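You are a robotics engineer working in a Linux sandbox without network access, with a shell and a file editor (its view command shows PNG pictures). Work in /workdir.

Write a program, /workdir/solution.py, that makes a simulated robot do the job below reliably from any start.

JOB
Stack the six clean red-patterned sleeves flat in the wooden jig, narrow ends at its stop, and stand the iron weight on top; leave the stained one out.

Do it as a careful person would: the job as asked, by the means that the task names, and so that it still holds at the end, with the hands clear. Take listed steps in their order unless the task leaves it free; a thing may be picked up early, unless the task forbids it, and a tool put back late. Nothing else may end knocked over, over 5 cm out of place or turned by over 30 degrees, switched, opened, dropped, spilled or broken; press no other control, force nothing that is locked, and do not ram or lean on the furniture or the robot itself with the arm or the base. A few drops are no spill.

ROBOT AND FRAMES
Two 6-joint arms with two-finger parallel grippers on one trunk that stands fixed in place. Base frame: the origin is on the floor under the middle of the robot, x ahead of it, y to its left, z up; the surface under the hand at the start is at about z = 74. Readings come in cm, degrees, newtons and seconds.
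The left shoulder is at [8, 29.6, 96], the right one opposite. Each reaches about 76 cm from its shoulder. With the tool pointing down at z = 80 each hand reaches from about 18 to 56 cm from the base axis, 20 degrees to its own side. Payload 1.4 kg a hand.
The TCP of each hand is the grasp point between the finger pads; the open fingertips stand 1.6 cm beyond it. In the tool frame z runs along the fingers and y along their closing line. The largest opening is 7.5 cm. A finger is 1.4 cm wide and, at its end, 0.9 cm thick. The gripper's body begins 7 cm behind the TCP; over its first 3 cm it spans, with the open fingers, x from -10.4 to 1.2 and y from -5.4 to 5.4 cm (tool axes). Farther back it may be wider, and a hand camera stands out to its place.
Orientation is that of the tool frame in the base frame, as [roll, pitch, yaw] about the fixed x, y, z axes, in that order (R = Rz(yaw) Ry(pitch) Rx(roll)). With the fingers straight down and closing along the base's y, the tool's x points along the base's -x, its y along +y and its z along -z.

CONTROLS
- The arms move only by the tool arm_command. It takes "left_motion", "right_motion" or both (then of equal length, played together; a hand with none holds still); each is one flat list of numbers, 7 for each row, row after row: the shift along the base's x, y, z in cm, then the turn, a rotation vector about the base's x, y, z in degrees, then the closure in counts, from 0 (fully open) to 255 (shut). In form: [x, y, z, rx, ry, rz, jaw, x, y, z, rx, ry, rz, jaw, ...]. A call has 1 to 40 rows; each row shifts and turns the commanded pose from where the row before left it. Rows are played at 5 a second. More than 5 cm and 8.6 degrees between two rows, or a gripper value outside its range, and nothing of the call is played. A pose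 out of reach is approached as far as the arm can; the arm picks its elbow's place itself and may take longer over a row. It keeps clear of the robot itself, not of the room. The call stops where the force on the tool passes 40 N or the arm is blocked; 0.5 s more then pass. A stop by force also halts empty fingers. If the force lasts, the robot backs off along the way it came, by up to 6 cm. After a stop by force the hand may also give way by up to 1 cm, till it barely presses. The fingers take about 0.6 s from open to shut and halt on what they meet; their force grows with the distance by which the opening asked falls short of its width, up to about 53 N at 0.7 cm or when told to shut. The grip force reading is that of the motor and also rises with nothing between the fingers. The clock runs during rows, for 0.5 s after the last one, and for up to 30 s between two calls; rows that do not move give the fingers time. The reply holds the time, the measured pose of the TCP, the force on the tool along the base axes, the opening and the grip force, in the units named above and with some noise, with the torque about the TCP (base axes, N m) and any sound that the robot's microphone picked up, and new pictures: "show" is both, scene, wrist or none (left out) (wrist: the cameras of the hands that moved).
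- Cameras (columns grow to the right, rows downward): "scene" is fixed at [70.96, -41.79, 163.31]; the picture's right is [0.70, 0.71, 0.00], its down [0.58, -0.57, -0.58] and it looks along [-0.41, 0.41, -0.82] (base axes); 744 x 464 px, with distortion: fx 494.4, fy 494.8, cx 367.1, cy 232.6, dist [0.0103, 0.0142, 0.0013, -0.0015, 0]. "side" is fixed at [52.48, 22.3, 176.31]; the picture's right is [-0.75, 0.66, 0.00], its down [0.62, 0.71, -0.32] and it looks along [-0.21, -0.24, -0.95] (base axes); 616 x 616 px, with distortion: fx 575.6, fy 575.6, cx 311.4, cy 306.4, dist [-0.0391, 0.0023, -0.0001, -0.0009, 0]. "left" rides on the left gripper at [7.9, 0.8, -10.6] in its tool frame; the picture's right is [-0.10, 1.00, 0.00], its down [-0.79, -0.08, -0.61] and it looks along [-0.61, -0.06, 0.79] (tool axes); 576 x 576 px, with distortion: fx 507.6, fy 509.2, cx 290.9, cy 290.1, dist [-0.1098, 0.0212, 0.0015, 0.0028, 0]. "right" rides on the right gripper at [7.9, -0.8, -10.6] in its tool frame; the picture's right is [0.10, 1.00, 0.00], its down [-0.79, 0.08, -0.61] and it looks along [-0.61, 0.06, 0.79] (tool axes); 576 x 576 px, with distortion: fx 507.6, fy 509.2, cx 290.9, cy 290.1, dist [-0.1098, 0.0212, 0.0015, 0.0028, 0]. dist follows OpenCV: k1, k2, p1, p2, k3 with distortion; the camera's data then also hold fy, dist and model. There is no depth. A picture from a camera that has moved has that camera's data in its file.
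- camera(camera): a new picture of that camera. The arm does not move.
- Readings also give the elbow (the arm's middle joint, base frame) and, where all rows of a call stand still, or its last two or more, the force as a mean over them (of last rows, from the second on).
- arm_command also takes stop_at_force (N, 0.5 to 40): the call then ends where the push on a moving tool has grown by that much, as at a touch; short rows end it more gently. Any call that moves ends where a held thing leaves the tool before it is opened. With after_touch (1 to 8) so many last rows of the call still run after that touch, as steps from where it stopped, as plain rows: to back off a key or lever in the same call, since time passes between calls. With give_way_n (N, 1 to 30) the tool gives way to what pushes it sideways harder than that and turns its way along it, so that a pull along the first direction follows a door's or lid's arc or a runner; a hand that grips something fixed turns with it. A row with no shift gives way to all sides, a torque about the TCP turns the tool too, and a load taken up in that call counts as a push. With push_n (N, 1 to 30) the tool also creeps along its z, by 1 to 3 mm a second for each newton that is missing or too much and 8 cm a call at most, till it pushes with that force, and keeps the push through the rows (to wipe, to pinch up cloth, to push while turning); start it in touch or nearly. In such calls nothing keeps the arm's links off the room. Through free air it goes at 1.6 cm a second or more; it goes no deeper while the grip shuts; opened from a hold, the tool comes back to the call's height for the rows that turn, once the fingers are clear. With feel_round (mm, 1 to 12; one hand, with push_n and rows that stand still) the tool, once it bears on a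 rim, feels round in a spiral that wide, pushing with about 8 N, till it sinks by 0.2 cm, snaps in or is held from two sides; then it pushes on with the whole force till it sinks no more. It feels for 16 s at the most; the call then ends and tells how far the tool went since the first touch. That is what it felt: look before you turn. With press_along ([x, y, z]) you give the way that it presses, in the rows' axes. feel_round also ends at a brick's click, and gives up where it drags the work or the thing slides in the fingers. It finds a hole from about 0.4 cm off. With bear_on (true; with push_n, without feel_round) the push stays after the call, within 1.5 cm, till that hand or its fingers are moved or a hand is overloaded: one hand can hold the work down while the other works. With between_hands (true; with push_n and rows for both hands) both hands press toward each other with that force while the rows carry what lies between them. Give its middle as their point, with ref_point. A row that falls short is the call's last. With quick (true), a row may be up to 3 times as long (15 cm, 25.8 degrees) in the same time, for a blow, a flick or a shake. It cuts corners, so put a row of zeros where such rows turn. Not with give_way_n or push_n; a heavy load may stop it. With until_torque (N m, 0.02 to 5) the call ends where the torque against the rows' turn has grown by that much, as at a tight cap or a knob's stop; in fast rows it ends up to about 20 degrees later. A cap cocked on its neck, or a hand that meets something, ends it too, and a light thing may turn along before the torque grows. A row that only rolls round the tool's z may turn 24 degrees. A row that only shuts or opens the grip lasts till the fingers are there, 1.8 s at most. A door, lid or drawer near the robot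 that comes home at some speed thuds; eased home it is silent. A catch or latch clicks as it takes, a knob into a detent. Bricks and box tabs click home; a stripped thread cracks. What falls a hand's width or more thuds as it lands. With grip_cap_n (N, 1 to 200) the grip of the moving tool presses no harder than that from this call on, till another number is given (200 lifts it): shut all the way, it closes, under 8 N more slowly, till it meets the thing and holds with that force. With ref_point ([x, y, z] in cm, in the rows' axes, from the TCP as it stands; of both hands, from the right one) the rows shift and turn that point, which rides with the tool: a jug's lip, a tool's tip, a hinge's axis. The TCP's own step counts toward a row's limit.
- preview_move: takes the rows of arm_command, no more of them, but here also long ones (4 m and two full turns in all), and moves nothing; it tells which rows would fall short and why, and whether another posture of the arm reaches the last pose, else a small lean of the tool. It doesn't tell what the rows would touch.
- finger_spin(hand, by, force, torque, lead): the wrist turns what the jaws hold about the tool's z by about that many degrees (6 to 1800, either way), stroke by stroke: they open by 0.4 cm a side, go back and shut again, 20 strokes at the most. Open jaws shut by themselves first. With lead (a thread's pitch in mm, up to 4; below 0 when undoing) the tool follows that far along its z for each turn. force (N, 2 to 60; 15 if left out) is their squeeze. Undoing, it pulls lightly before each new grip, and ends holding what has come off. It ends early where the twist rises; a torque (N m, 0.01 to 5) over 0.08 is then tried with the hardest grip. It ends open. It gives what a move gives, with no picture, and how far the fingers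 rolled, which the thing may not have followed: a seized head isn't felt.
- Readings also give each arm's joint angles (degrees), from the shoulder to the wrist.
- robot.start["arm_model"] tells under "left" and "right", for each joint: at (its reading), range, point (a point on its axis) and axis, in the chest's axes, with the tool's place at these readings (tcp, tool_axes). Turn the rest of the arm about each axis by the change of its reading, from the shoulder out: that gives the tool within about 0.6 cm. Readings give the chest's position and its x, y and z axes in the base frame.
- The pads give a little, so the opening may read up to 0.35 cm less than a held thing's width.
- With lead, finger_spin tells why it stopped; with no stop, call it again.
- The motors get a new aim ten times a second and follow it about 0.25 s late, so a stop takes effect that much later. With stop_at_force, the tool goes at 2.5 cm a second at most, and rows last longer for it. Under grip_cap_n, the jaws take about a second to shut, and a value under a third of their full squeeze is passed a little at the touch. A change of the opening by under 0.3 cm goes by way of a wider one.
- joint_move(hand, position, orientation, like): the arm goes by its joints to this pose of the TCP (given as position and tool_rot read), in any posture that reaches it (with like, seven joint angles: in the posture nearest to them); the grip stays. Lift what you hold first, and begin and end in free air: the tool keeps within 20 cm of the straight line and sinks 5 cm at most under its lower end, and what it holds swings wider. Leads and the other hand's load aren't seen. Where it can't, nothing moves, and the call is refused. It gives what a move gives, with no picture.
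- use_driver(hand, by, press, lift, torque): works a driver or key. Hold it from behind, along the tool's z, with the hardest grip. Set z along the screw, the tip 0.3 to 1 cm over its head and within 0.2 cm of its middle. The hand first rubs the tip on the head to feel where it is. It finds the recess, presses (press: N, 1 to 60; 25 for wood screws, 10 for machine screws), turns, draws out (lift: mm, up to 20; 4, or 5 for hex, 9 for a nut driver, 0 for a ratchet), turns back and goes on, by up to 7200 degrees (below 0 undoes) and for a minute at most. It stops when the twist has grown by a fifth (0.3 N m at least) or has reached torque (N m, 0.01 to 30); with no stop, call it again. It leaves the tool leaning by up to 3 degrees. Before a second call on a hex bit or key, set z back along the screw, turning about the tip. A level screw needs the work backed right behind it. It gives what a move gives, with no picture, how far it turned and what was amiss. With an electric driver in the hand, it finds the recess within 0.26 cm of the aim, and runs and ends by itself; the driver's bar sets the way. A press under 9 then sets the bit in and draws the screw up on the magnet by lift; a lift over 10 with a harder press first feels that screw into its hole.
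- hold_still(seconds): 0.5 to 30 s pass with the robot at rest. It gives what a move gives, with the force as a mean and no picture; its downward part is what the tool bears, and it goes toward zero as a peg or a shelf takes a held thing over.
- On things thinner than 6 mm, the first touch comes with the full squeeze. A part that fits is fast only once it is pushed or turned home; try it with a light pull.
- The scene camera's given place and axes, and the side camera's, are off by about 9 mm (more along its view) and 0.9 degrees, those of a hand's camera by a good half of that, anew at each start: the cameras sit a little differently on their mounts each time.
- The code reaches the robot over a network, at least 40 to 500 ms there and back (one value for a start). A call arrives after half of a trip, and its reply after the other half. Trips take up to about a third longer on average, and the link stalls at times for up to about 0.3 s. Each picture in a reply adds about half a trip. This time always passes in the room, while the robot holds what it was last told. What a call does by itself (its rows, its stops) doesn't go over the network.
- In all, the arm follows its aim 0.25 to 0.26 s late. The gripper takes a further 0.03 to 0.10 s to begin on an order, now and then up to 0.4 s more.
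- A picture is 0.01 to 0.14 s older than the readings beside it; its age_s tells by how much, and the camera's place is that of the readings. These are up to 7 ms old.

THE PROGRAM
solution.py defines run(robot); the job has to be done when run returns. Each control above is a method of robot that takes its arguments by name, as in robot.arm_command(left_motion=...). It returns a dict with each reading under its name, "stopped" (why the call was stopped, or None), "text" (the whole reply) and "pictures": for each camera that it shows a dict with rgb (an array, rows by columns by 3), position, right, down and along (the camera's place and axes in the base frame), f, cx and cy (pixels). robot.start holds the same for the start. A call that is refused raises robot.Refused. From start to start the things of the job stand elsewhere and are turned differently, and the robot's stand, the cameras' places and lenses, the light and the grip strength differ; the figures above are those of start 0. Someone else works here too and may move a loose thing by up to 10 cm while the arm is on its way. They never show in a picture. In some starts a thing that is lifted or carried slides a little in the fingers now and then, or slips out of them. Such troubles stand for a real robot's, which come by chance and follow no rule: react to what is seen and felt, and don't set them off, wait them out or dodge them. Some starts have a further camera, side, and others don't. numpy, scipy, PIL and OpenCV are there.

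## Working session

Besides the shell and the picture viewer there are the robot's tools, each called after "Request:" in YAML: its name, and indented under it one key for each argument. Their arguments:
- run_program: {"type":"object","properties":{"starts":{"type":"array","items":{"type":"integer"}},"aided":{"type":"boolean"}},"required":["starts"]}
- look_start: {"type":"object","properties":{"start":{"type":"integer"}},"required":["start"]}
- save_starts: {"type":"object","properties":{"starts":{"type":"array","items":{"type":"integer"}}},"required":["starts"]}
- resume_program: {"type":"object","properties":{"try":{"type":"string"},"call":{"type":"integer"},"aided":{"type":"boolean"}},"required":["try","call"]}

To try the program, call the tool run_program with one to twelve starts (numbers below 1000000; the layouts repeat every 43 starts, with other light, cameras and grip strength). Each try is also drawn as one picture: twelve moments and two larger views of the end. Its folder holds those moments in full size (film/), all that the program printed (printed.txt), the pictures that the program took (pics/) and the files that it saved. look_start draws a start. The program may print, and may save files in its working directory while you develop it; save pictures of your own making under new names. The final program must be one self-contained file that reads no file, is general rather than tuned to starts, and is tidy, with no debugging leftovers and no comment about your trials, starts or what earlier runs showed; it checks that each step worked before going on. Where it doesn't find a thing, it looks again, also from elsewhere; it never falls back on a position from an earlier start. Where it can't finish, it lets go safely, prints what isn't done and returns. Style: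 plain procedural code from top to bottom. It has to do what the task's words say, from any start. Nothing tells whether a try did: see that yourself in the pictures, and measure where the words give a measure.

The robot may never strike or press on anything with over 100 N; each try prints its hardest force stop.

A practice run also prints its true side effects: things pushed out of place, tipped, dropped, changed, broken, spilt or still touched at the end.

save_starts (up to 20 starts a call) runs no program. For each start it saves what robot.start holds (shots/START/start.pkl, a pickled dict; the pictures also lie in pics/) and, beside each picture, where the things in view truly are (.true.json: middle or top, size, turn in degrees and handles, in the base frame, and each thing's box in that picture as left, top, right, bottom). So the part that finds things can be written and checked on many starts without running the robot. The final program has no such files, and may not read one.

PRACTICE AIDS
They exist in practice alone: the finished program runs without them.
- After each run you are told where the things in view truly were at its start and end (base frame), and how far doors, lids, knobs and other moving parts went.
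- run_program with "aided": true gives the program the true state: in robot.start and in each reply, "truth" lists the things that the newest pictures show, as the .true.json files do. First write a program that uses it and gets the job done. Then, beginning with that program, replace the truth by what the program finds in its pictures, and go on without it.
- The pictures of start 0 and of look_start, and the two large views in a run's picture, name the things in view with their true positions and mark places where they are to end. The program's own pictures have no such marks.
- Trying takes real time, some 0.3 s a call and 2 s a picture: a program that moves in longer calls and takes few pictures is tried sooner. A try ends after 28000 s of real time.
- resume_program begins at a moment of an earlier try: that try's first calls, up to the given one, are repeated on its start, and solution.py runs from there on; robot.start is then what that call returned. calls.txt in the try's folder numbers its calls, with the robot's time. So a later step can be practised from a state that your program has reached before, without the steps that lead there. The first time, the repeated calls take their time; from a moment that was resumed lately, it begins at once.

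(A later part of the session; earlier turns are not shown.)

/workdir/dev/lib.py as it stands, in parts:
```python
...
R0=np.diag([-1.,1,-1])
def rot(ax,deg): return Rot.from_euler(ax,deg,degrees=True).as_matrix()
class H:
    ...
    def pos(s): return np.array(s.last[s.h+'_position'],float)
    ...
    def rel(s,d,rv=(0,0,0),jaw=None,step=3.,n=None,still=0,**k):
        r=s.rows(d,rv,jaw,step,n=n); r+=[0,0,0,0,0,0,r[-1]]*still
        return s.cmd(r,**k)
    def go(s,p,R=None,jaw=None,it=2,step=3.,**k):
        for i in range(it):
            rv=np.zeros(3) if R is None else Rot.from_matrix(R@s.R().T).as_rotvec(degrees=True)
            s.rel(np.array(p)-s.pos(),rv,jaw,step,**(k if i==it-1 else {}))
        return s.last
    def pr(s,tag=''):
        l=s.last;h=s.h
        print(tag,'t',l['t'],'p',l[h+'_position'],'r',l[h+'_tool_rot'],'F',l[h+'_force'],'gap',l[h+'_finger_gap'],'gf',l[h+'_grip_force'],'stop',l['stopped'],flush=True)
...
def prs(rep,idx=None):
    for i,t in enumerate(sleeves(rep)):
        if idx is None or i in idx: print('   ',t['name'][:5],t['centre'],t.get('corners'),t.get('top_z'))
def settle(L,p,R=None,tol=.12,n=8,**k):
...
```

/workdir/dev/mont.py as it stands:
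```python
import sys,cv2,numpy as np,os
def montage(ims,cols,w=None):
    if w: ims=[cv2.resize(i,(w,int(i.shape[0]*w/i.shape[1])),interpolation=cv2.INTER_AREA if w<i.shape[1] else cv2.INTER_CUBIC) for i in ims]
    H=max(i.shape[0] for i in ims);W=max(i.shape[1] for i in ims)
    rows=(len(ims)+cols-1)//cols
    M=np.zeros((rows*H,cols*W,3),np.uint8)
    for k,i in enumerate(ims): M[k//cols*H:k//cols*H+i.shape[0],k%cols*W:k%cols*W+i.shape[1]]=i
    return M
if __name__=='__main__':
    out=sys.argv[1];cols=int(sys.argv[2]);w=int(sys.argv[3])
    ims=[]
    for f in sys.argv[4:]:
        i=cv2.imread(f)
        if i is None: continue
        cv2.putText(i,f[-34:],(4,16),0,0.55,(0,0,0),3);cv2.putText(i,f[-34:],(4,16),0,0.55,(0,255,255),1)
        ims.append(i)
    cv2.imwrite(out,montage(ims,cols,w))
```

Request:
resume_program:
  try: "runs/007_start1"
  call: 24
  aided: true

```text
start 1: the program ran to its end; ended at 71 s after 29 calls; force stops 0; side effects: red sleeve is still touched; picture: runs/008_start1/film.png
truly, at the start (base frame, cm): red-patterned sleeve middle [43.4, 39.2, 75.0]; red-patterned sleeve middle [43.7, 31.9, 75.0]; red-patterned sleeve middle [44.0, 25.1, 75.0]; red-patterned sleeve middle [43.4, 17.9, 75.0]; red-patterned sleeve middle [44.0, 3.9, 75.0]; red-patterned sleeve middle [43.4, -3.2, 75.0]; round iron weight middle [63.7, -15.8, 76.3], turned -60.0 degrees; red locking key middle [33.5, -37.0, 75.0], turned -83.0 degrees; steel printing frame middle [36.0, -54.5, 74.9], turned -90.0 degrees; red locking key middle [41.5, -37.0, 75.0], turned -98.0 degrees; stained red-patterned sleeve middle [43.7, 11.1, 75.0]; spit picture block middle [52.8, -41.5, 75.2], turned -2.0 degrees; letter r block middle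 [52.8, -48.0, 75.2], turned -96.0 degrees; letter a block middle [52.8, -35.0, 75.2], turned -87.0 degrees; letter a block middle [60.5, -46.1, 75.2], turned 88.0 degrees; letter o block middle [60.5, -40.6, 75.2], turned -85.0 degrees
truly, at the end (base frame, cm): red-patterned sleeve middle [43.4, 39.2, 75.0]; red-patterned sleeve middle [43.7, 31.9, 75.0]; red-patterned sleeve middle [44.0, 25.1, 75.0]; red-patterned sleeve middle [43.4, 17.9, 75.0]; red-patterned sleeve middle [42.6, 5.3, 75.0]; red-patterned sleeve middle [42.0, -2.5, 77.2]; round iron weight middle [63.7, -15.8, 76.3], turned -60.0 degrees; red locking key middle [41.5, -37.0, 75.0], turned -98.0 degrees; red locking key middle [33.5, -37.0, 75.0], turned -83.0 degrees; letter a block middle [52.8, -35.0, 75.2], turned -87.0 degrees; stained red-patterned sleeve middle [43.7, 11.2, 75.0]; spit picture block middle [52.8, -41.5, 75.2], turned -2.0 degrees; letter m block middle [60.5, -35.0, 75.2], turned -94.0 degrees; letter r block middle [52.8, -48.0, 75.2], turned -96.0 degrees; letter o block middle [60.5, -40.6, 75.2], turned -85.0 degrees; steel printing frame middle [36.0, -54.5, 74.9], turned -90.0 degrees
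 [[29.7, -0.2, 75.0], [29.6, -5.8, 75.0], [56.4, -9.3, 75.0], [56.5, 2.7, 75.1]] 75.2
    red-p [44.0, 3.9, 75.0] [[30.3, 6.8, 74.4], [30.5, 1.2, 74.0], [57.0, -2.1, 75.0], [57.1, 9.9, 75.1]] 75.3
down t 59.3 p [30.0, -3.66, 76.09] r [-179.4, -0.2, 179.6] F [-1.4, 2.8, 9.4] gap 7.49 gf 0.1 stop None
    red-p [43.4, -3.2, 75.0] [[29.7, -0.2, 75.0], [29.6, -5.8, 75.0], [56.4, -9.3, 75.0], [56.5, 2.7, 75.1]] 75.2
    red-p [43.9, 3.9, 75.0] [[30.3, 6.7, 74.4], [30.5, 1.2, 74.0], [57.0, -2.1, 75.0], [57.0, 9.9, 75.1]] 75.3
40 t 61.0 p [29.89, -3.73, 76.05] r [-179.2, -0.5, 179.8] F [-4.0, 4.5, 10.7] gap 6.3 gf 1.1 stop None
    red-p [43.3, -3.3, 75.2] [[29.8, -0.3, 76.0], [29.7, -5.7, 75.6], [56.3, -9.5, 75.0], [56.4, 2.5, 75.1]] 76.4
    red-p [43.6, 3.7, 75.2] [[30.1, 6.1, 74.3], [30.3, 0.5, 74.0], [56.9, -1.8, 75.0], [56.5, 10.2, 75.1]] 76.0
60 t 62.5 p [29.84, -3.74, 76.04] r [-179.2, -0.6, 179.8] F [-4.0, 5.1, 9.9] gap 5.75 gf 1.7 stop None
    red-p [43.2, -3.5, 75.4] [[29.9, -0.5, 76.4], [29.7, -5.4, 75.7], [56.1, -9.8, 75.0], [56.3, 2.2, 75.1]] 77.2
    red-p [43.5, 3.6, 75.2] [[30.1, 5.8, 74.2], [30.2, 0.2, 74.0], [56.9, -1.7, 75.0], [56.2, 10.3, 75.1]] 76.3
90 t 64.2 p [29.77, -3.71, 76.01] r [-179.3, -0.8, 179.8] F [-3.6, 4.5, 9.0] gap 4.85 gf 1.4 stop None
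    red-p [43.1, -4.0, 75.6] [[29.9, -4.2, 75.6], [55.5, -10.8, 75.0], [56.2, 1.2, 75.1], [30.0, -0.8, 76.7]] 78.1
    red-p [43.3, 3.4, 75.3] [[29.9, 5.4, 74.2], [30.2, -0.2, 74.0], [56.8, -1.5, 75.0], [55.8, 10.5, 75.1]] 76.6
130 t 66.0 p [29.63, -3.22, 76.01] r [179.7, -1.4, 179.6] F [-2.7, 3.9, 10.9] gap 3.68 gf 0.0 stop None
    red-p [43.1, -3.6, 75.7] [[30.2, -3.3, 76.6], [55.2, -10.8, 75.0], [56.4, 1.1, 74.9], [30.3, -0.7, 77.0]] 78.9
    red-p [42.8, 4.9, 75.0] [[28.9, 4.9, 74.0], [30.1, -0.6, 74.0], [56.8, 1.6, 75.0], [54.4, 13.4, 75.1]] 75.3
up t 68.3 p [29.29, -2.66, 78.19] r [178.7, -2.3, 179.6] F [-0.8, 2.0, -2.7] gap 3.73 gf 0.4 stop None
    red-p [42.8, -2.8, 75.7] [[30.5, -3.2, 79.1], [55.0, -9.6, 75.0], [55.8, 2.4, 75.1], [30.7, -0.3, 79.6]] 80.9
    red-p [42.6, 5.3, 75.0] [[28.6, 5.6, 75.0], [29.6, 0.1, 75.0], [56.6, 1.7, 75.0], [54.4, 13.5, 75.1]] 75.1
up t 70.3 p [29.4, -2.75, 82.09] r [178.7, -2.4, 179.6] F [0.4, 0.3, -4.2] gap 3.73 gf 0.1 stop None
    red-p [42.2, -2.6, 77.2] [[31.4, -3.4, 83.5], [54.3, -9.0, 75.0], [54.7, 3.0, 75.1], [31.7, -0.5, 83.9]] 84.6
    red-p [42.6, 5.3, 75.0] [[28.6, 5.6, 75.0], [29.6, 0.1, 75.0], [56.5, 1.7, 75.0], [54.4, 13.5, 75.1]] 75.1
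```

```bash
cd /workdir; R=runs/008_start1; python3 dev/mont.py dev/m1.png 4 440 $(ls $R/pics/*_left.png | sed -n '3p;5p;6p;7p;8p;9p;10p;11p') $(ls $R/pics/*_right.png | sed -n '2p;5p;6p;8p')
```

```text
(no output)
```

View /workdir/dev/m1.png

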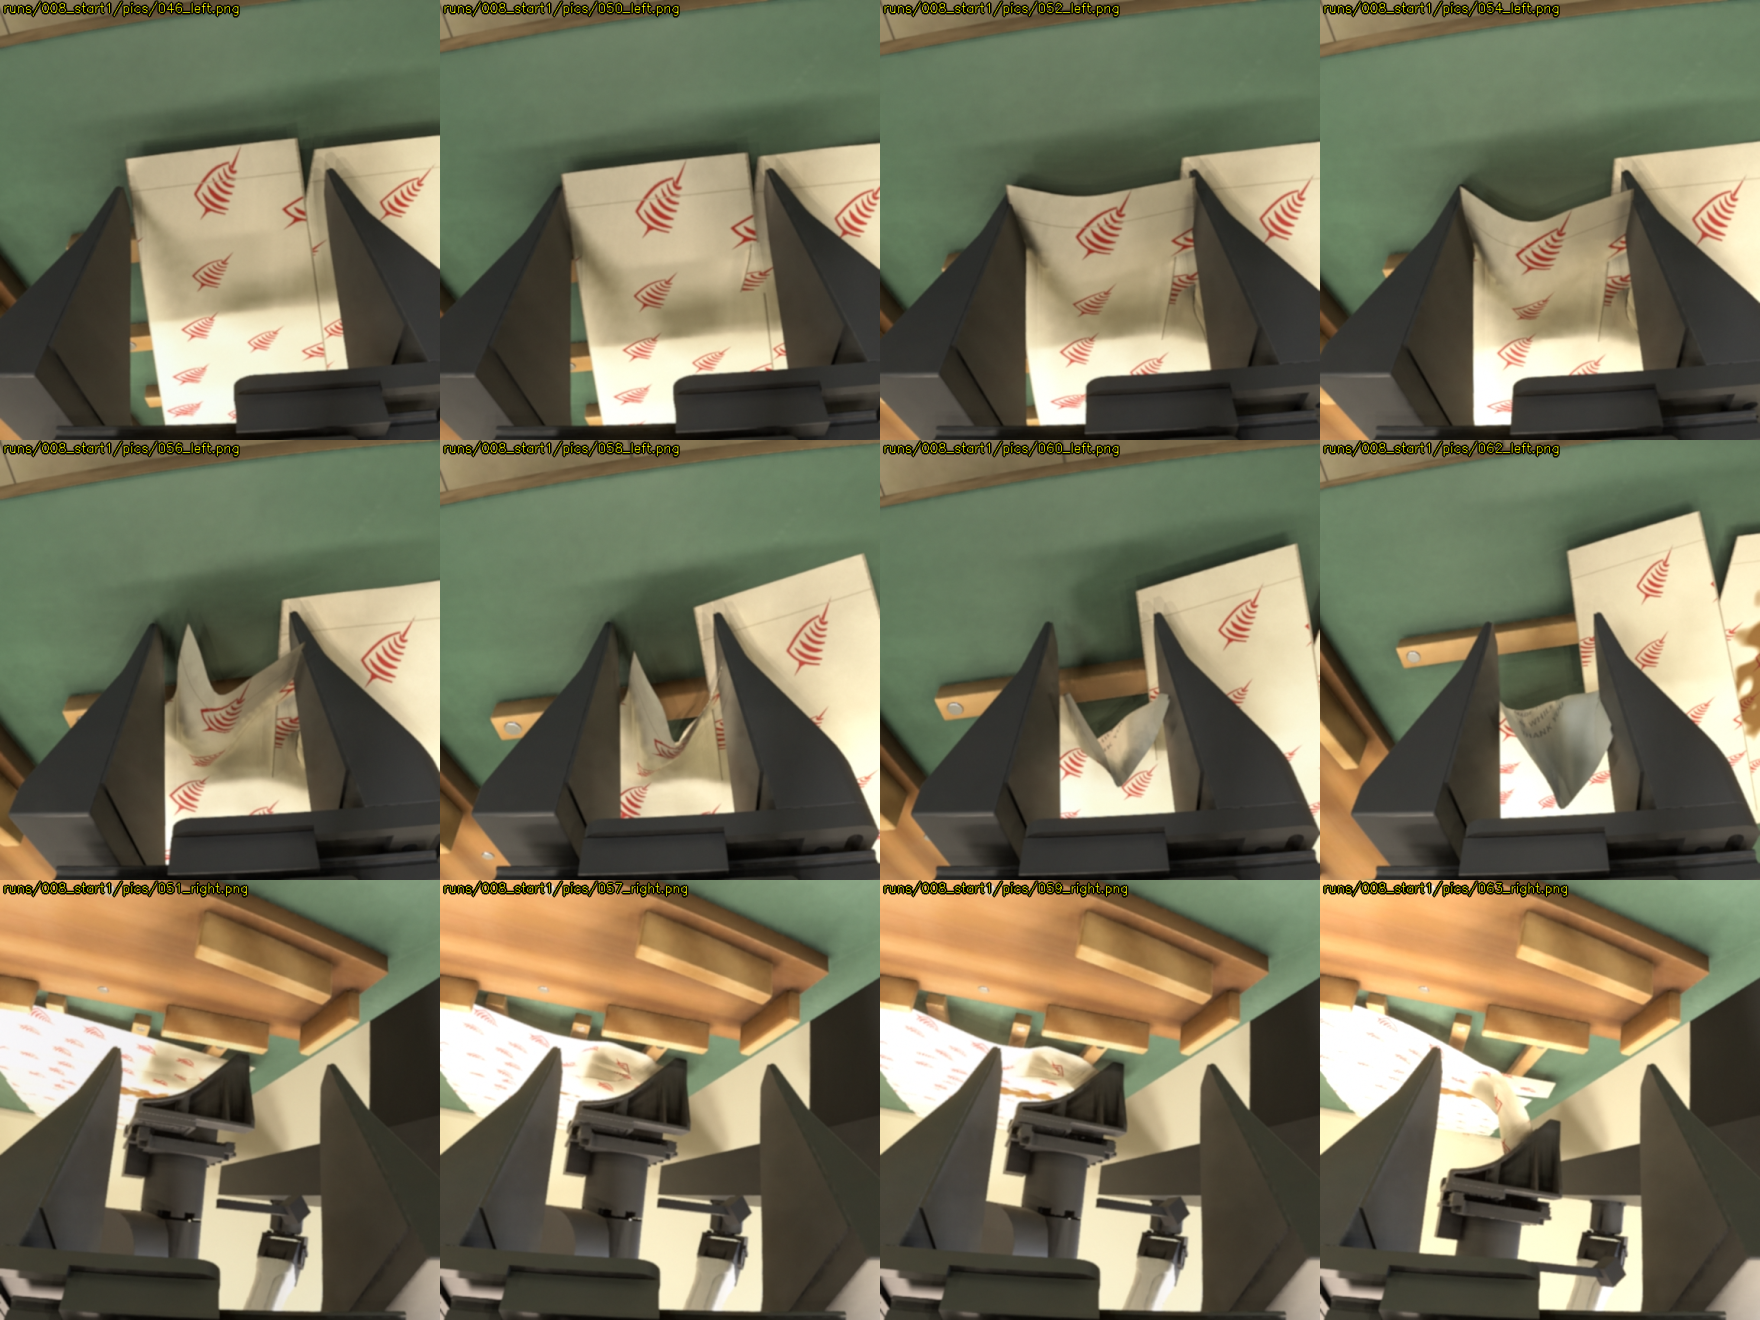

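```bash
cd /workdir; head -5 runs/008_start1/printed.txt | cut -c1-200; sed -n 25,45p runs/008_start1/calls.txt | tr '\n' ';'
cat > solution.py <<'E'
import sys; sys.path.insert(0,'/workdir/dev')
from lib import *
def run(robot):
    L=H(robot,'left');Rr=H(robot,'right')
    def see(tag):
        r=robot.camera(camera='right');L.pr(tag);prs(r,[0])
    Rr.go((42,-25,90),rot('z',95)@rot('y',-62)@R0,it=1)
    L.last=Rr.last
    p=L.pos()
    settle(L,(29.3,-3.4,76.65),R0,tol=.15)
    L.rel((0,-2.2,0),n=5,show='wrist');L.pr();prs(L.last,[0,1])
    L.rel((0,0.5,-1.5),n=3,show='wrist');L.pr();prs(L.last,[0,1])
    for j in (70,150,235):
        L.rel((0,0,0),jaw=j,n=3,show='wrist');see(j)
        L.rel((0,0,14),n=10,still=2,show='both');see('up')
        L.rel((0,0,-14),n=10)
    L.rel((0,0,0),jaw=0,n=3)
    L.rel((0,0,8),show='both');see('end');prs(L.last,[1])
E
```

```text
settle 5 [-0.01  0.1  -0.02] [ 0.2  0.4 -0.1]
settle 5 [-0.04  0.01 -0.01] [0.2 0.2 0.1]
down t 57.1 p [30.03, -3.58, 76.23] r [-179.8, 0.3, 179.9] F [0.4, 0.7, 5.2] gap 7.48 gf 0.1 stop None
    red-p [43.4, -3.2, 75.0] [[29.7, -0.2, 75.0], [29.6, -5.8, 75.0], [56.4, -9.3, 75.0], [56.5, 2.7, 75.1]] 75.2
    red-p [44.0, 3.9, 75.0] [[30.3, 6.8, 74.4], [30.5, 1.2, 74.0], [57.0, -2.1, 75.0], [57.1, 9.9, 75.1]] 75.3
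25 43.8 s arm_command;26 45.1 s arm_command;27 46.3 s arm_command;28 47.4 s arm_command;29 48.4 s arm_command;30 49.5 s arm_command;31 49.7 s camera;32 50.9 s arm_command;33 51.9 s arm_command;34 53.0 s arm_command;35 54.1 s arm_command;36 55.1 s arm_command;37 55.3 s camera;38 57.1 s arm_command;39 57.3 s camera;40 59.3 s arm_command;41 59.6 s camera;42 61.0 s arm_command;43 61.3 s camera;44 62.5 s arm_command;45 62.9 s camera;
```

Request:
resume_program:
  try: "runs/008_start1"
  call: 37
  aided: true

```text
start 1: the program ran to its end; ended at 96 s after 28 calls; force stops 0; side effects: none; picture: runs/009_start1/film.png
truly, at the start (base frame, cm): red-patterned sleeve middle [43.4, 39.2, 75.0]; red-patterned sleeve middle [43.7, 31.9, 75.0]; red-patterned sleeve middle [44.0, 25.1, 75.0]; red-patterned sleeve middle [43.4, 17.9, 75.0]; red-patterned sleeve middle [44.0, 3.9, 75.0]; red-patterned sleeve middle [43.4, -3.2, 75.0]; round iron weight middle [63.7, -15.8, 76.3], turned -60.0 degrees; red locking key middle [33.5, -37.0, 75.0], turned -83.0 degrees; steel printing frame middle [36.0, -54.5, 74.9], turned -90.0 degrees; red locking key middle [41.5, -37.0, 75.0], turned -98.0 degrees; stained red-patterned sleeve middle [43.7, 11.1, 75.0]; spit picture block middle [52.8, -41.5, 75.2], turned -2.0 degrees; letter r block middle [52.8, -48.0, 75.2], turned -96.0 degrees; letter a block middle [52.8, -35.0, 75.2], turned -87.0 degrees; letter a block middle [60.5, -46.1, 75.2], turned 88.0 degrees; letter o block middle [60.5, -40.6, 75.2], turned -85.0 degrees
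truly, at the end (base frame, cm): red-patterned sleeve middle [43.4, 39.2, 75.0]; red-patterned sleeve middle [43.7, 31.9, 75.0]; red-patterned sleeve middle [44.0, 25.1, 75.0]; red-patterned sleeve middle [43.4, 17.9, 75.0]; red-patterned sleeve middle [43.9, 3.9, 75.0]; red-patterned sleeve middle [41.5, -5.4, 75.0]; round iron weight middle [63.7, -15.8, 76.3], turned -60.0 degrees; red locking key middle [41.5, -37.0, 75.0], turned -98.0 degrees; red locking key middle [33.5, -37.0, 75.0], turned -83.0 degrees; letter a block middle [52.8, -35.0, 75.2], turned -87.0 degrees; stained red-patterned sleeve middle [43.7, 11.1, 75.0]; spit picture block middle [52.8, -41.5, 75.2], turned -2.0 degrees; letter m block middle [60.5, -35.0, 75.2], turned -94.0 degrees; letter o block middle [60.5, -40.6, 75.2], turned -85.0 degrees; letter r block middle [52.8, -48.0, 75.2], turned -96.0 degrees; letter a block middle [60.5, -46.1, 75.2], turned 88.0 degrees
settle 7 [ 0.08 -0.08  0.07] [-0.3 -0.2  0. ]
 t 65.9 p [29.38, -5.58, 76.98] r [-179.4, 0.1, -180.0] F [-5.1, 7.1, 0.5] gap 7.49 gf 0.1 stop None
    red-p [43.4, -3.2, 75.0] [[29.7, -0.2, 74.9], [29.7, -5.8, 75.0], [56.4, -9.3, 75.0], [56.6, 2.7, 75.1]] 75.1
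    red-p [44.0, 3.9, 75.0] [[30.3, 6.8, 75.0], [30.3, 1.2, 75.0], [57.1, -2.1, 75.0], [57.1, 9.9, 75.1]] 75.1
 t 67.3 p [29.5, -5.65, 76.26] r [-179.2, 0.2, -179.9] F [1.1, -1.1, 4.5] gap 7.48 gf 0.2 stop None
    red-p [43.4, -3.2, 75.0] [[29.9, -0.4, 74.0], [29.8, -6.0, 74.3], [56.5, -9.3, 75.0], [56.5, 2.7, 75.1]] 75.3
    red-p [44.0, 3.9, 75.0] [[30.3, 6.8, 75.0], [30.3, 1.2, 75.0], [57.1, -2.1, 75.0], [57.1, 9.9, 75.1]] 75.1
70 t 68.8 p [29.53, -5.79, 76.2] r [-178.8, 0.3, -179.9] F [0.1, -0.8, 4.3] gap 5.37 gf 0.1 stop None
    red-p [43.5, -3.7, 75.1] [[29.9, -1.6, 74.0], [30.1, -7.2, 74.2], [56.8, -9.0, 75.0], [56.2, 3.0, 75.1]] 75.4
up t 72.3 p [28.99, -4.86, 87.46] r [178.7, -1.7, -179.9] F [0.4, 1.6, -3.4] gap 5.4 gf 0.1 stop None
    red-p [43.1, -3.4, 75.0] [[29.4, -0.8, 75.0], [29.4, -6.4, 75.0], [56.3, -9.3, 75.0], [56.1, 2.7, 75.1]] 75.1
150 t 76.9 p [29.44, -5.83, 76.16] r [-178.7, 0.1, -179.9] F [0.1, -0.3, 2.8] gap 3.08 gf 0.7 stop None
    red-p [43.0, -3.2, 75.1] [[29.6, -0.7, 74.0], [29.7, -6.3, 74.0], [56.2, -8.9, 75.0], [56.0, 3.1, 75.1]] 75.9
up t 80.3 p [28.86, -4.84, 87.54] r [178.7, -1.9, -179.9] F [0.0, 1.4, -2.7] gap 3.08 gf 0.1 stop None
    red-p [42.6, -2.6, 75.0] [[28.9, 0.5, 74.9], [28.8, -5.1, 74.9], [55.5, -8.9, 75.0], [55.8, 3.1, 75.1]] 75.1
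235 t 85.1 p [29.33, -5.78, 76.18] r [-178.7, 0.1, -179.9] F [-0.1, 0.3, 4.1] gap 0.57 gf 0.2 stop None
    red-p [42.6, -2.9, 75.1] [[29.0, -0.4, 74.0], [29.3, -6.0, 74.0], [55.8, -8.7, 75.0], [55.6, 3.3, 75.1]] 75.5
up t 88.6 p [28.91, -4.95, 87.56] r [178.8, -1.9, -179.9] F [0.0, 1.2, -3.7] gap 0.57 gf 0.1 stop None
    red-p [42.2, -2.6, 75.0] [[28.4, -5.0, 74.8], [55.1, -9.0, 75.0], [55.4, 3.0, 75.1], [28.5, 0.6, 74.9]] 75.1
end t 95.0 p [29.18, -5.35, 81.92] r [-179.8, -0.9, -179.9] F [0.3, 1.2, -2.0] gap 7.49 gf 0.0 stop None
    red-p [41.5, -5.4, 75.0] [[27.8, -7.7, 74.8], [54.4, -11.8, 75.0], [54.8, 0.2, 75.1], [28.0, -2.1, 74.8]] 75.1
    red-p [43.9, 3.9, 75.0] [[30.3, 7.0, 75.0], [30.1, 1.4, 75.0], [56.9, -2.5, 75.0], [57.2, 9.5, 75.1]] 75.1
```

```bash
cd /workdir; R=runs/009_start1; head -8 $R/printed.txt | cut -c1-150; ls $R/pics | grep png | tr '\n' ' '; python3 - <<'E'
import sys,glob,cv2;sys.path.insert(0,'dev')
from mont import montage
R='runs/009_start1/pics/'
l=[cv2.imread(f) for f in sorted(glob.glob(R+'*_left.png'))[-9:]]
r=[cv2.imread(f)[::-1,::-1] for f in sorted(glob.glob(R+'*_right.png'))[-7:]]
cv2.imwrite('dev/m1.png',montage(l[1:8]+[l[8]]+r,4,420))
E
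```

```text
settle 7 [ 0.08 -0.08  0.07] [-0.3 -0.2  0. ]
 t 65.9 p [29.38, -5.58, 76.98] r [-179.4, 0.1, -180.0] F [-5.1, 7.1, 0.5] gap 7.49 gf 0.1 stop None
    red-p [43.4, -3.2, 75.0] [[29.7, -0.2, 74.9], [29.7, -5.8, 75.0], [56.4, -9.3, 75.0], [56.6, 2.7, 75.1]] 75.1
    red-p [44.0, 3.9, 75.0] [[30.3, 6.8, 75.0], [30.3, 1.2, 75.0], [57.1, -2.1, 75.0], [57.1, 9.9, 75.1]] 75.1
 t 67.3 p [29.5, -5.65, 76.26] r [-179.2, 0.2, -179.9] F [1.1, -1.1, 4.5] gap 7.48 gf 0.2 stop None
    red-p [43.4, -3.2, 75.0] [[29.9, -0.4, 74.0], [29.8, -6.0, 74.3], [56.5, -9.3, 75.0], [56.5, 2.7, 75.1]] 75.3
    red-p [44.0, 3.9, 75.0] [[30.3, 6.8, 75.0], [30.3, 1.2, 75.0], [57.1, -2.1, 75.0], [57.1, 9.9, 75.1]] 75.1
70 t 68.8 p [29.53, -5.79, 76.2] r [-178.8, 0.3, -179.9] F [0.1, -0.8, 4.3] gap 5.37 gf 0.1 stop None
048_left.png 059_left.png 060_left.png 061_left.png 062_right.png 063_left.png 063_scene.png 064_right.png 066_left.png 067_right.png 068_left.png 068_scene.png 069_right.png 071_left.png 072_right.png 074_left.png 074_scene.png 075_right.png 079_left.png 079_scene.png 080_right.png 
```

View /workdir/dev/m1.png

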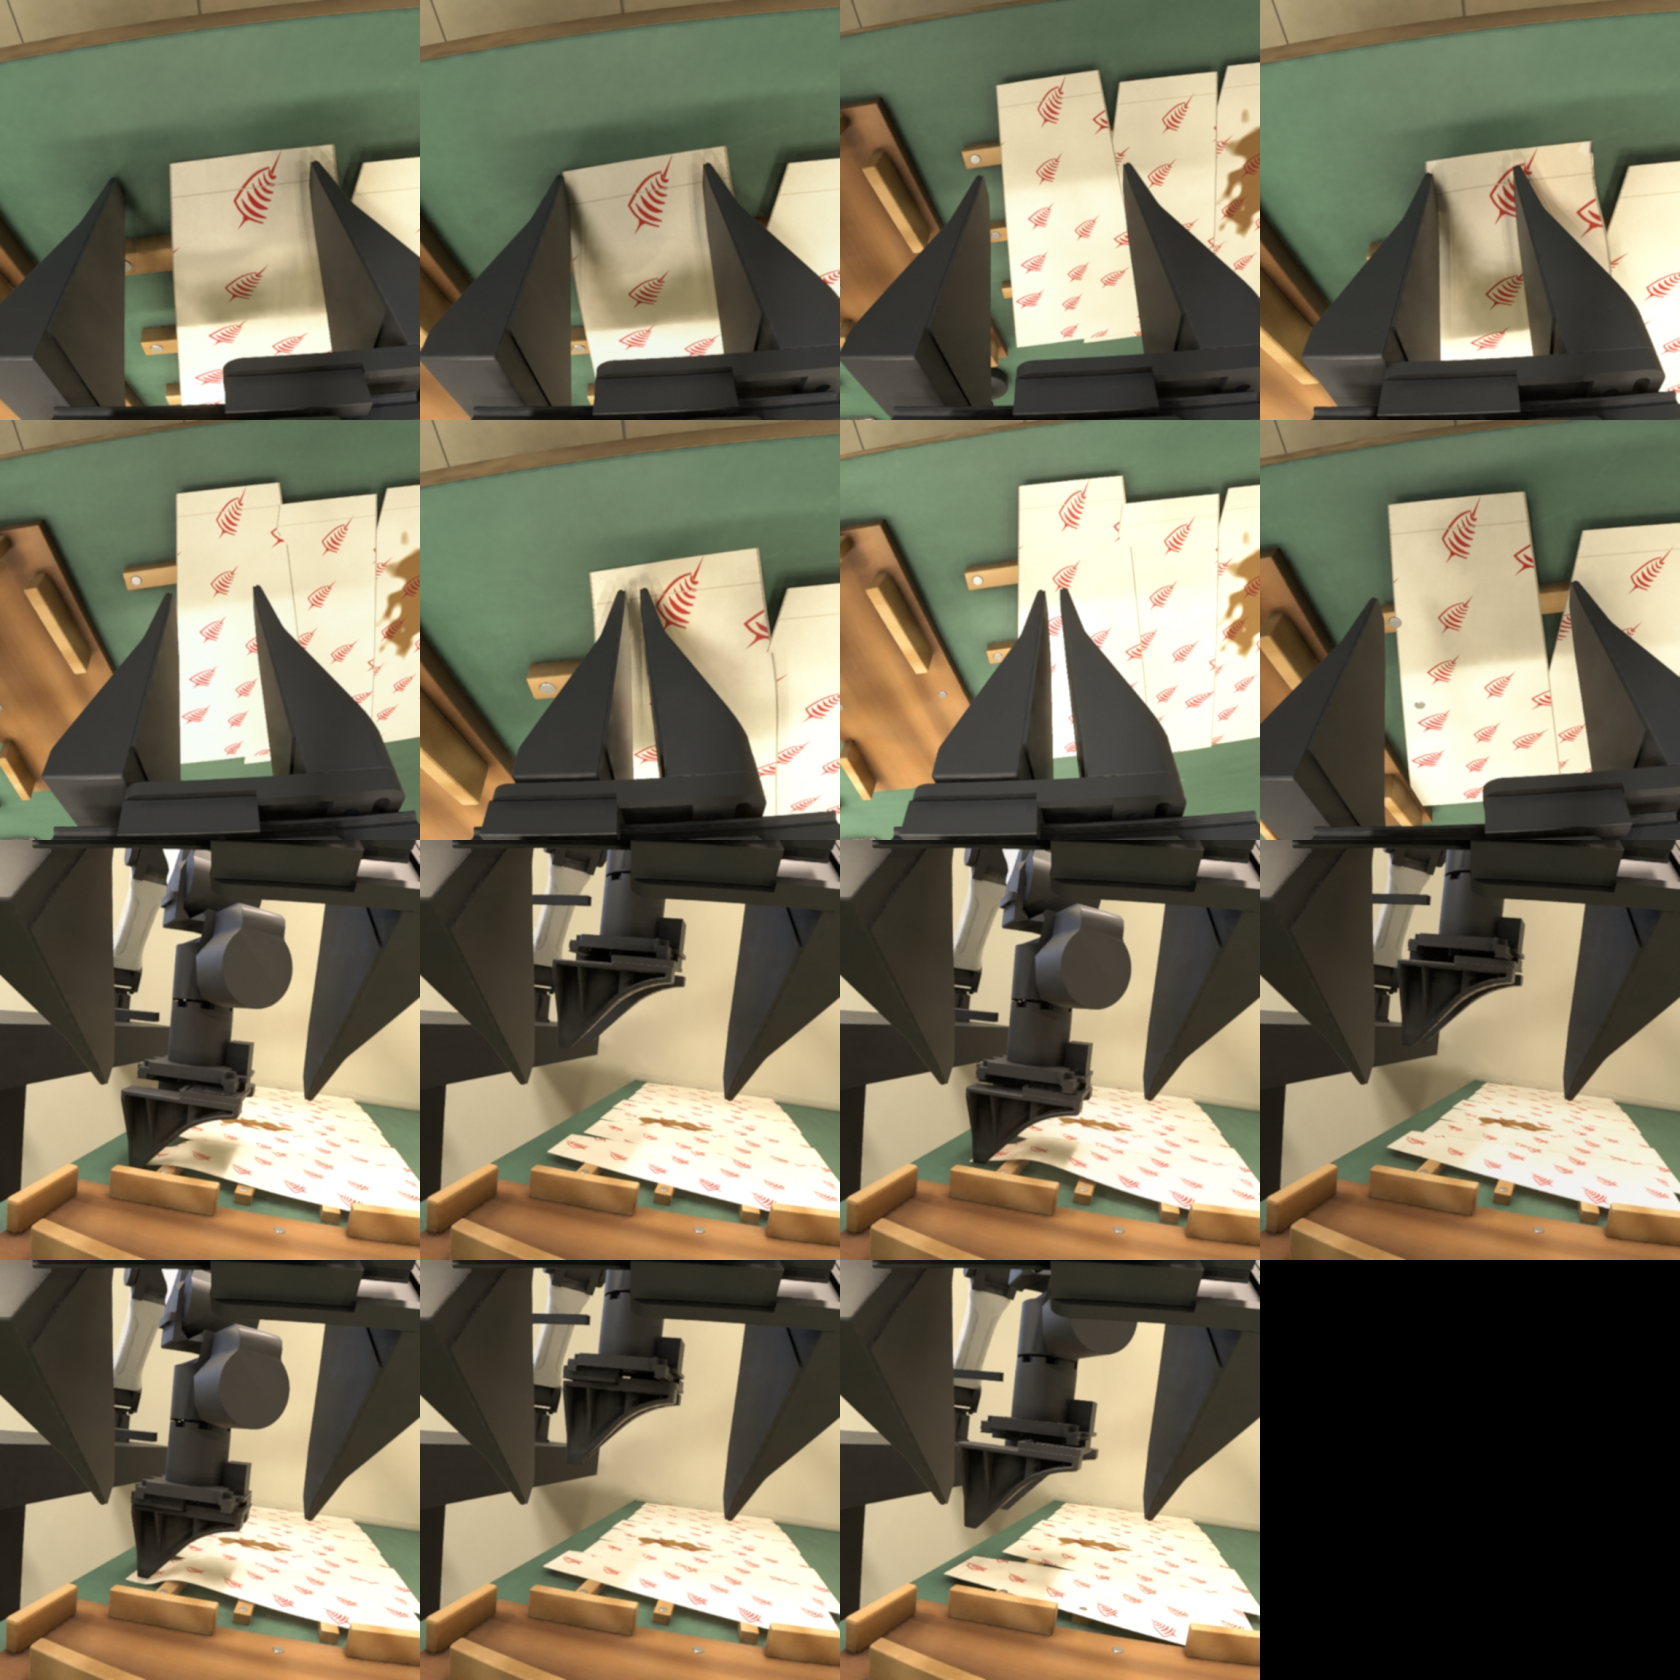

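```bash
cd /workdir; tail -2 runs/009_start1/calls.txt
cat > solution.py <<'E'
import sys; sys.path.insert(0,'/workdir/dev')
from lib import *
def run(robot):
    L=H(robot,'left')
    def see(tag):
        r=robot.camera(camera='right');L.pr(tag);prs(r,[0])
    settle(L,(27.9,-5.85,78),R0,tol=.15)
    L.rel((0,0,-2.6),n=4,still=1,show='wrist');L.pr()
    for j in (70,150,235):
        L.rel((0,0,0),jaw=j,n=3,show='wrist');see(j)
        L.rel((0,0,16),n=10,still=2,show='both');see('up')
        L.rel((0,0,-16),n=10)
    L.rel((0,0,0),jaw=0,n=3)
    L.rel((0,0,8),show='both');see('end');prs(L.last,[1])
E
cat > dev/v2.py <<'E'
import sys,glob,cv2;sys.path.insert(0,'dev')
from mont import montage
R=sys.argv[1]+'/pics/';nl=int(sys.argv[2]);nr=int(sys.argv[3])
l=[cv2.imread(f) for f in sorted(glob.glob(R+'*_left.png'))[-nl:]] if nl else []
r=[cv2.imread(f)[::-1,::-1] for f in sorted(glob.glob(R+'*_right.png'))[-nr:]] if nr else []
cv2.imwrite('dev/m1.png',montage(l+r,int(sys.argv[4]),int(sys.argv[5])))
E
```

```text
64 95.0 s arm_command
65 95.3 s camera
```

Request:
resume_program:
  try: "runs/009_start1"
  call: 65
  aided: true

```text
start 1: the program ran to its end; ended at 132 s after 26 calls; force stops 0; side effects: none; picture: runs/010_start1/film.png
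truly, at the start (base frame, cm): red-patterned sleeve middle [43.4, 39.2, 75.0]; red-patterned sleeve middle [43.7, 31.9, 75.0]; red-patterned sleeve middle [44.0, 25.1, 75.0]; red-patterned sleeve middle [43.4, 17.9, 75.0]; red-patterned sleeve middle [44.0, 3.9, 75.0]; red-patterned sleeve middle [43.4, -3.2, 75.0]; round iron weight middle [63.7, -15.8, 76.3], turned -60.0 degrees; red locking key middle [33.5, -37.0, 75.0], turned -83.0 degrees; steel printing frame middle [36.0, -54.5, 74.9], turned -90.0 degrees; red locking key middle [41.5, -37.0, 75.0], turned -98.0 degrees; stained red-patterned sleeve middle [43.7, 11.1, 75.0]; spit picture block middle [52.8, -41.5, 75.2], turned -2.0 degrees; letter r block middle [52.8, -48.0, 75.2], turned -96.0 degrees; letter a block middle [52.8, -35.0, 75.2], turned -87.0 degrees; letter a block middle [60.5, -46.1, 75.2], turned 88.0 degrees; letter o block middle [60.5, -40.6, 75.2], turned -85.0 degrees
truly, at the end (base frame, cm): red-patterned sleeve middle [43.4, 39.2, 75.0]; red-patterned sleeve middle [43.7, 31.9, 75.0]; red-patterned sleeve middle [44.0, 25.1, 75.0]; red-patterned sleeve middle [43.4, 17.9, 75.0]; red-patterned sleeve middle [45.1, 5.3, 75.0]; red-patterned sleeve middle [42.2, 0.4, 75.1]; round iron weight middle [63.7, -15.8, 76.3], turned -60.0 degrees; red locking key middle [41.5, -37.0, 75.0], turned -98.0 degrees; red locking key middle [33.5, -37.0, 75.0], turned -83.0 degrees; letter a block middle [52.8, -35.0, 75.2], turned -87.0 degrees; spit picture block middle [52.8, -41.5, 75.2], turned -2.0 degrees; stained red-patterned sleeve middle [43.7, 11.2, 75.0]; letter m block middle [60.5, -35.0, 75.2], turned -94.0 degrees; letter o block middle [60.5, -40.6, 75.2], turned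 -85.0 degrees; letter r block middle [52.8, -48.0, 75.2], turned -96.0 degrees; letter a block middle [60.5, -46.1, 75.2], turned 88.0 degrees
settle 7 [0.08 0.   0.1 ] [ 0.  -0.1 -0.2]
 t 104.3 p [27.89, -5.9, 76.3] r [179.8, -0.3, -179.7] F [0.4, 0.3, 5.9] gap 7.48 gf 0.0 stop None
70 t 105.9 p [28.05, -6.25, 76.19] r [-179.3, 0.0, -179.7] F [0.8, -1.5, 5.9] gap 5.49 gf 0.0 stop None
    red-p [42.3, 0.1, 75.0] [[28.3, 0.5, 75.1], [53.7, -8.7, 75.0], [56.4, 3.0, 75.1], [29.5, 5.9, 75.1]] 75.1
up t 109.3 p [27.49, -5.31, 89.34] r [178.1, -2.0, -179.9] F [-1.8, 1.7, -3.4] gap 5.48 gf 0.0 stop None
    red-p [42.3, 0.1, 75.0] [[28.3, 0.5, 75.1], [53.7, -8.7, 75.0], [56.4, 3.0, 75.1], [29.5, 5.9, 75.1]] 75.1
150 t 113.9 p [28.01, -6.31, 76.15] r [-179.2, -0.3, -179.7] F [0.6, 0.2, 5.0] gap 3.08 gf 0.0 stop None
    red-p [42.3, 0.1, 75.0] [[28.3, 0.5, 75.1], [53.7, -8.7, 75.0], [56.4, 3.0, 75.1], [29.5, 5.9, 75.1]] 75.1
up t 117.3 p [27.53, -5.38, 89.35] r [178.1, -2.1, -179.9] F [-0.9, 2.0, -2.5] gap 3.08 gf 0.0 stop None
    red-p [42.3, 0.1, 75.0] [[28.3, 0.5, 75.1], [53.7, -8.7, 75.0], [56.4, 3.0, 75.1], [29.5, 5.9, 75.1]] 75.1
235 t 121.9 p [28.02, -6.39, 76.1] r [-178.9, -0.3, -179.7] F [1.8, -1.7, 6.0] gap 0.54 gf 0.0 stop None
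    red-p [42.3, 0.1, 75.0] [[28.3, 0.5, 75.1], [53.7, -8.7, 75.0], [56.4, 3.0, 75.1], [29.5, 5.9, 75.1]] 75.1
up t 125.4 p [27.52, -5.37, 89.32] r [178.4, -2.0, -179.8] F [-0.7, 0.5, -3.3] gap 0.54 gf 0.1 stop None
    red-p [42.3, 0.1, 75.0] [[28.3, 0.5, 75.1], [53.7, -8.7, 75.0], [56.4, 3.0, 75.1], [29.5, 5.9, 75.1]] 75.1
end t 131.4 p [28.0, -5.44, 81.48] r [178.8, 0.1, 179.6] F [-0.1, 1.1, -1.3] gap 7.47 gf 0.2 stop None
    red-p [42.2, 0.4, 75.1] [[28.4, 2.5, 75.2], [52.5, -9.7, 75.0], [56.6, 1.6, 75.1], [30.3, 7.7, 75.2]] 75.2
    red-p [45.1, 5.3, 75.0] [[31.1, 6.2, 75.0], [56.2, -3.8, 75.0], [59.3, 7.8, 75.0], [32.6, 11.6, 75.1]] 75.1
```

```bash
cd /workdir; python3 dev/v2.py runs/010_start1 8 7 5 340
```

```text
(no output)
```

View /workdir/dev/m1.png

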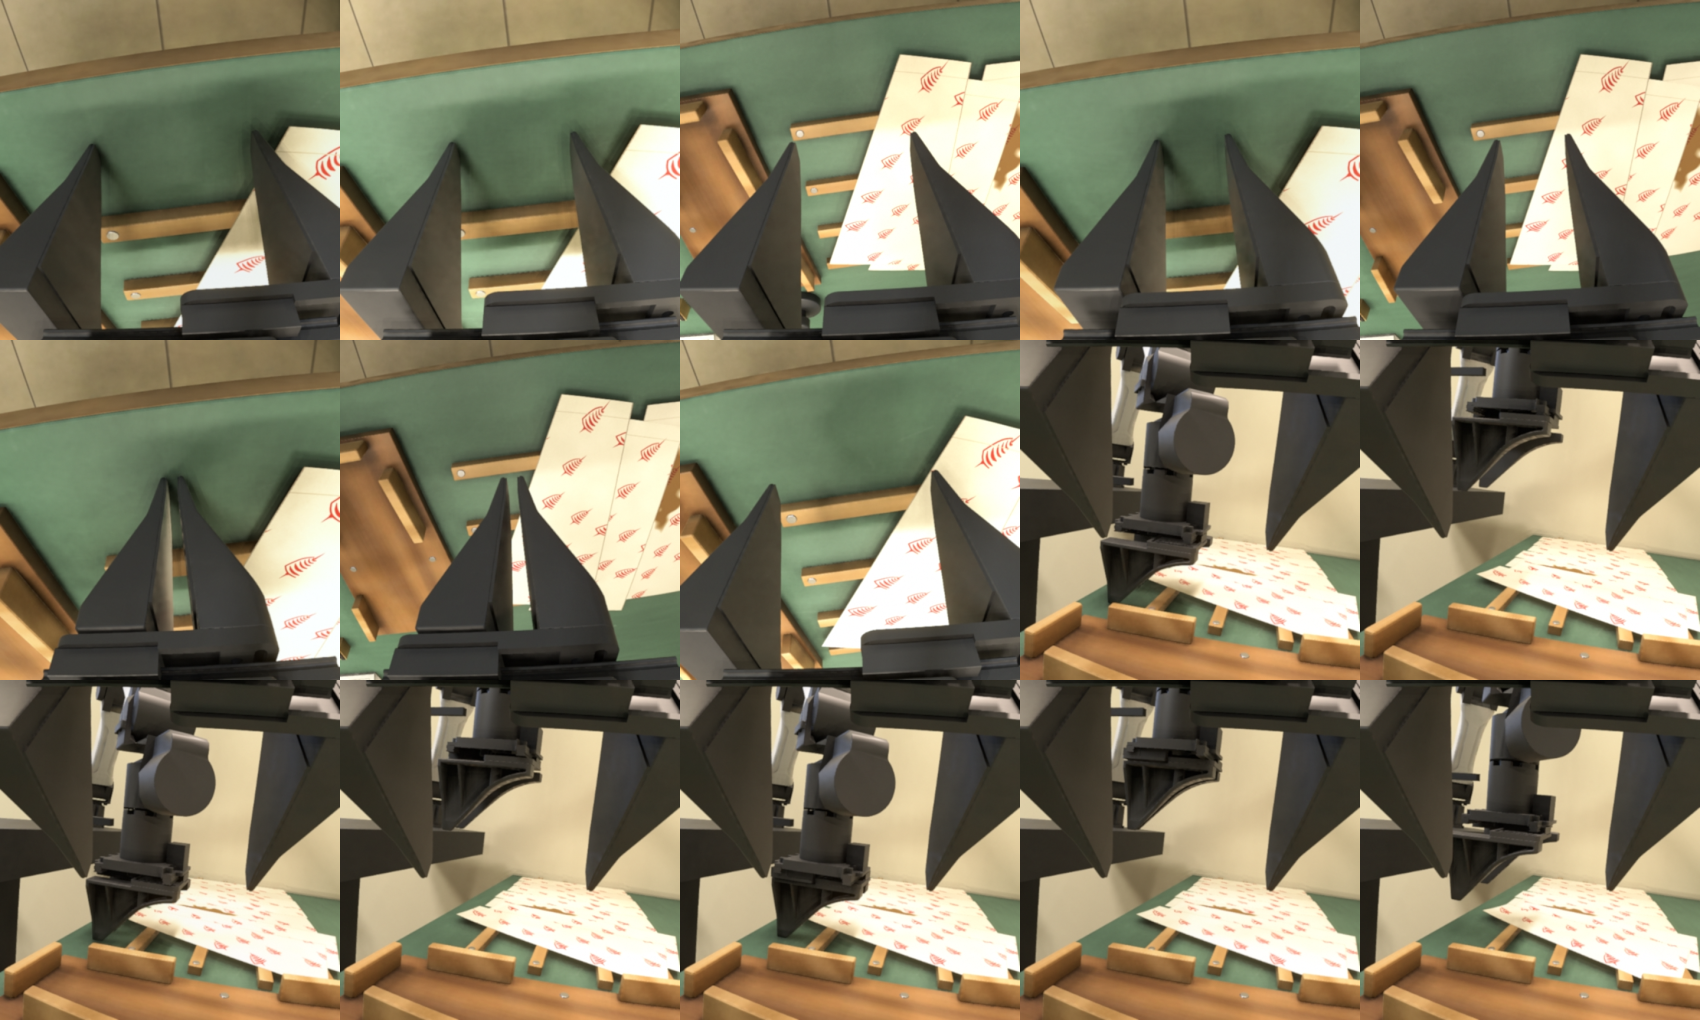

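```bash
cd /workdir; ls runs/010_start1/film runs/010_start1/pics | grep png | tr '\n' ' '; python3 - <<'E'
import sys,glob,cv2;sys.path.insert(0,'dev')
from mont import montage
fs=sorted(glob.glob('runs/010_start1/film/*'))[6:]+sorted(glob.glob('runs/010_start1/pics/*.png'))[:2]
ims=[]
for f in fs:
    i=cv2.imread(f);cv2.putText(i,f[-14:],(4,20),0,.8,(0,255,255),2);ims.append(i)
print([i.shape for i in ims])
cv2.imwrite('dev/m1.png',montage(ims,4,420))
E
```

```text
00_55s.png 01_61s.png 02_67s.png 03_80s.png 04_88s.png 05_94s.png 06_100s.png 07_106s.png 08_109s.png 09_125s.png 10_131s.png 11_132s.png 084_right.png 093_left.png 094_left.png 096_right.png 097_left.png 097_scene.png 098_right.png 100_left.png 101_right.png 102_left.png 102_scene.png 103_right.png 105_left.png 106_right.png 107_left.png 107_scene.png 108_right.png 111_left.png 111_scene.png 112_right.png [(400, 640, 3), (400, 640, 3), (400, 640, 3), (400, 640, 3), (400, 640, 3), (400, 640, 3), (576, 576, 3), (576, 576, 3)]
```

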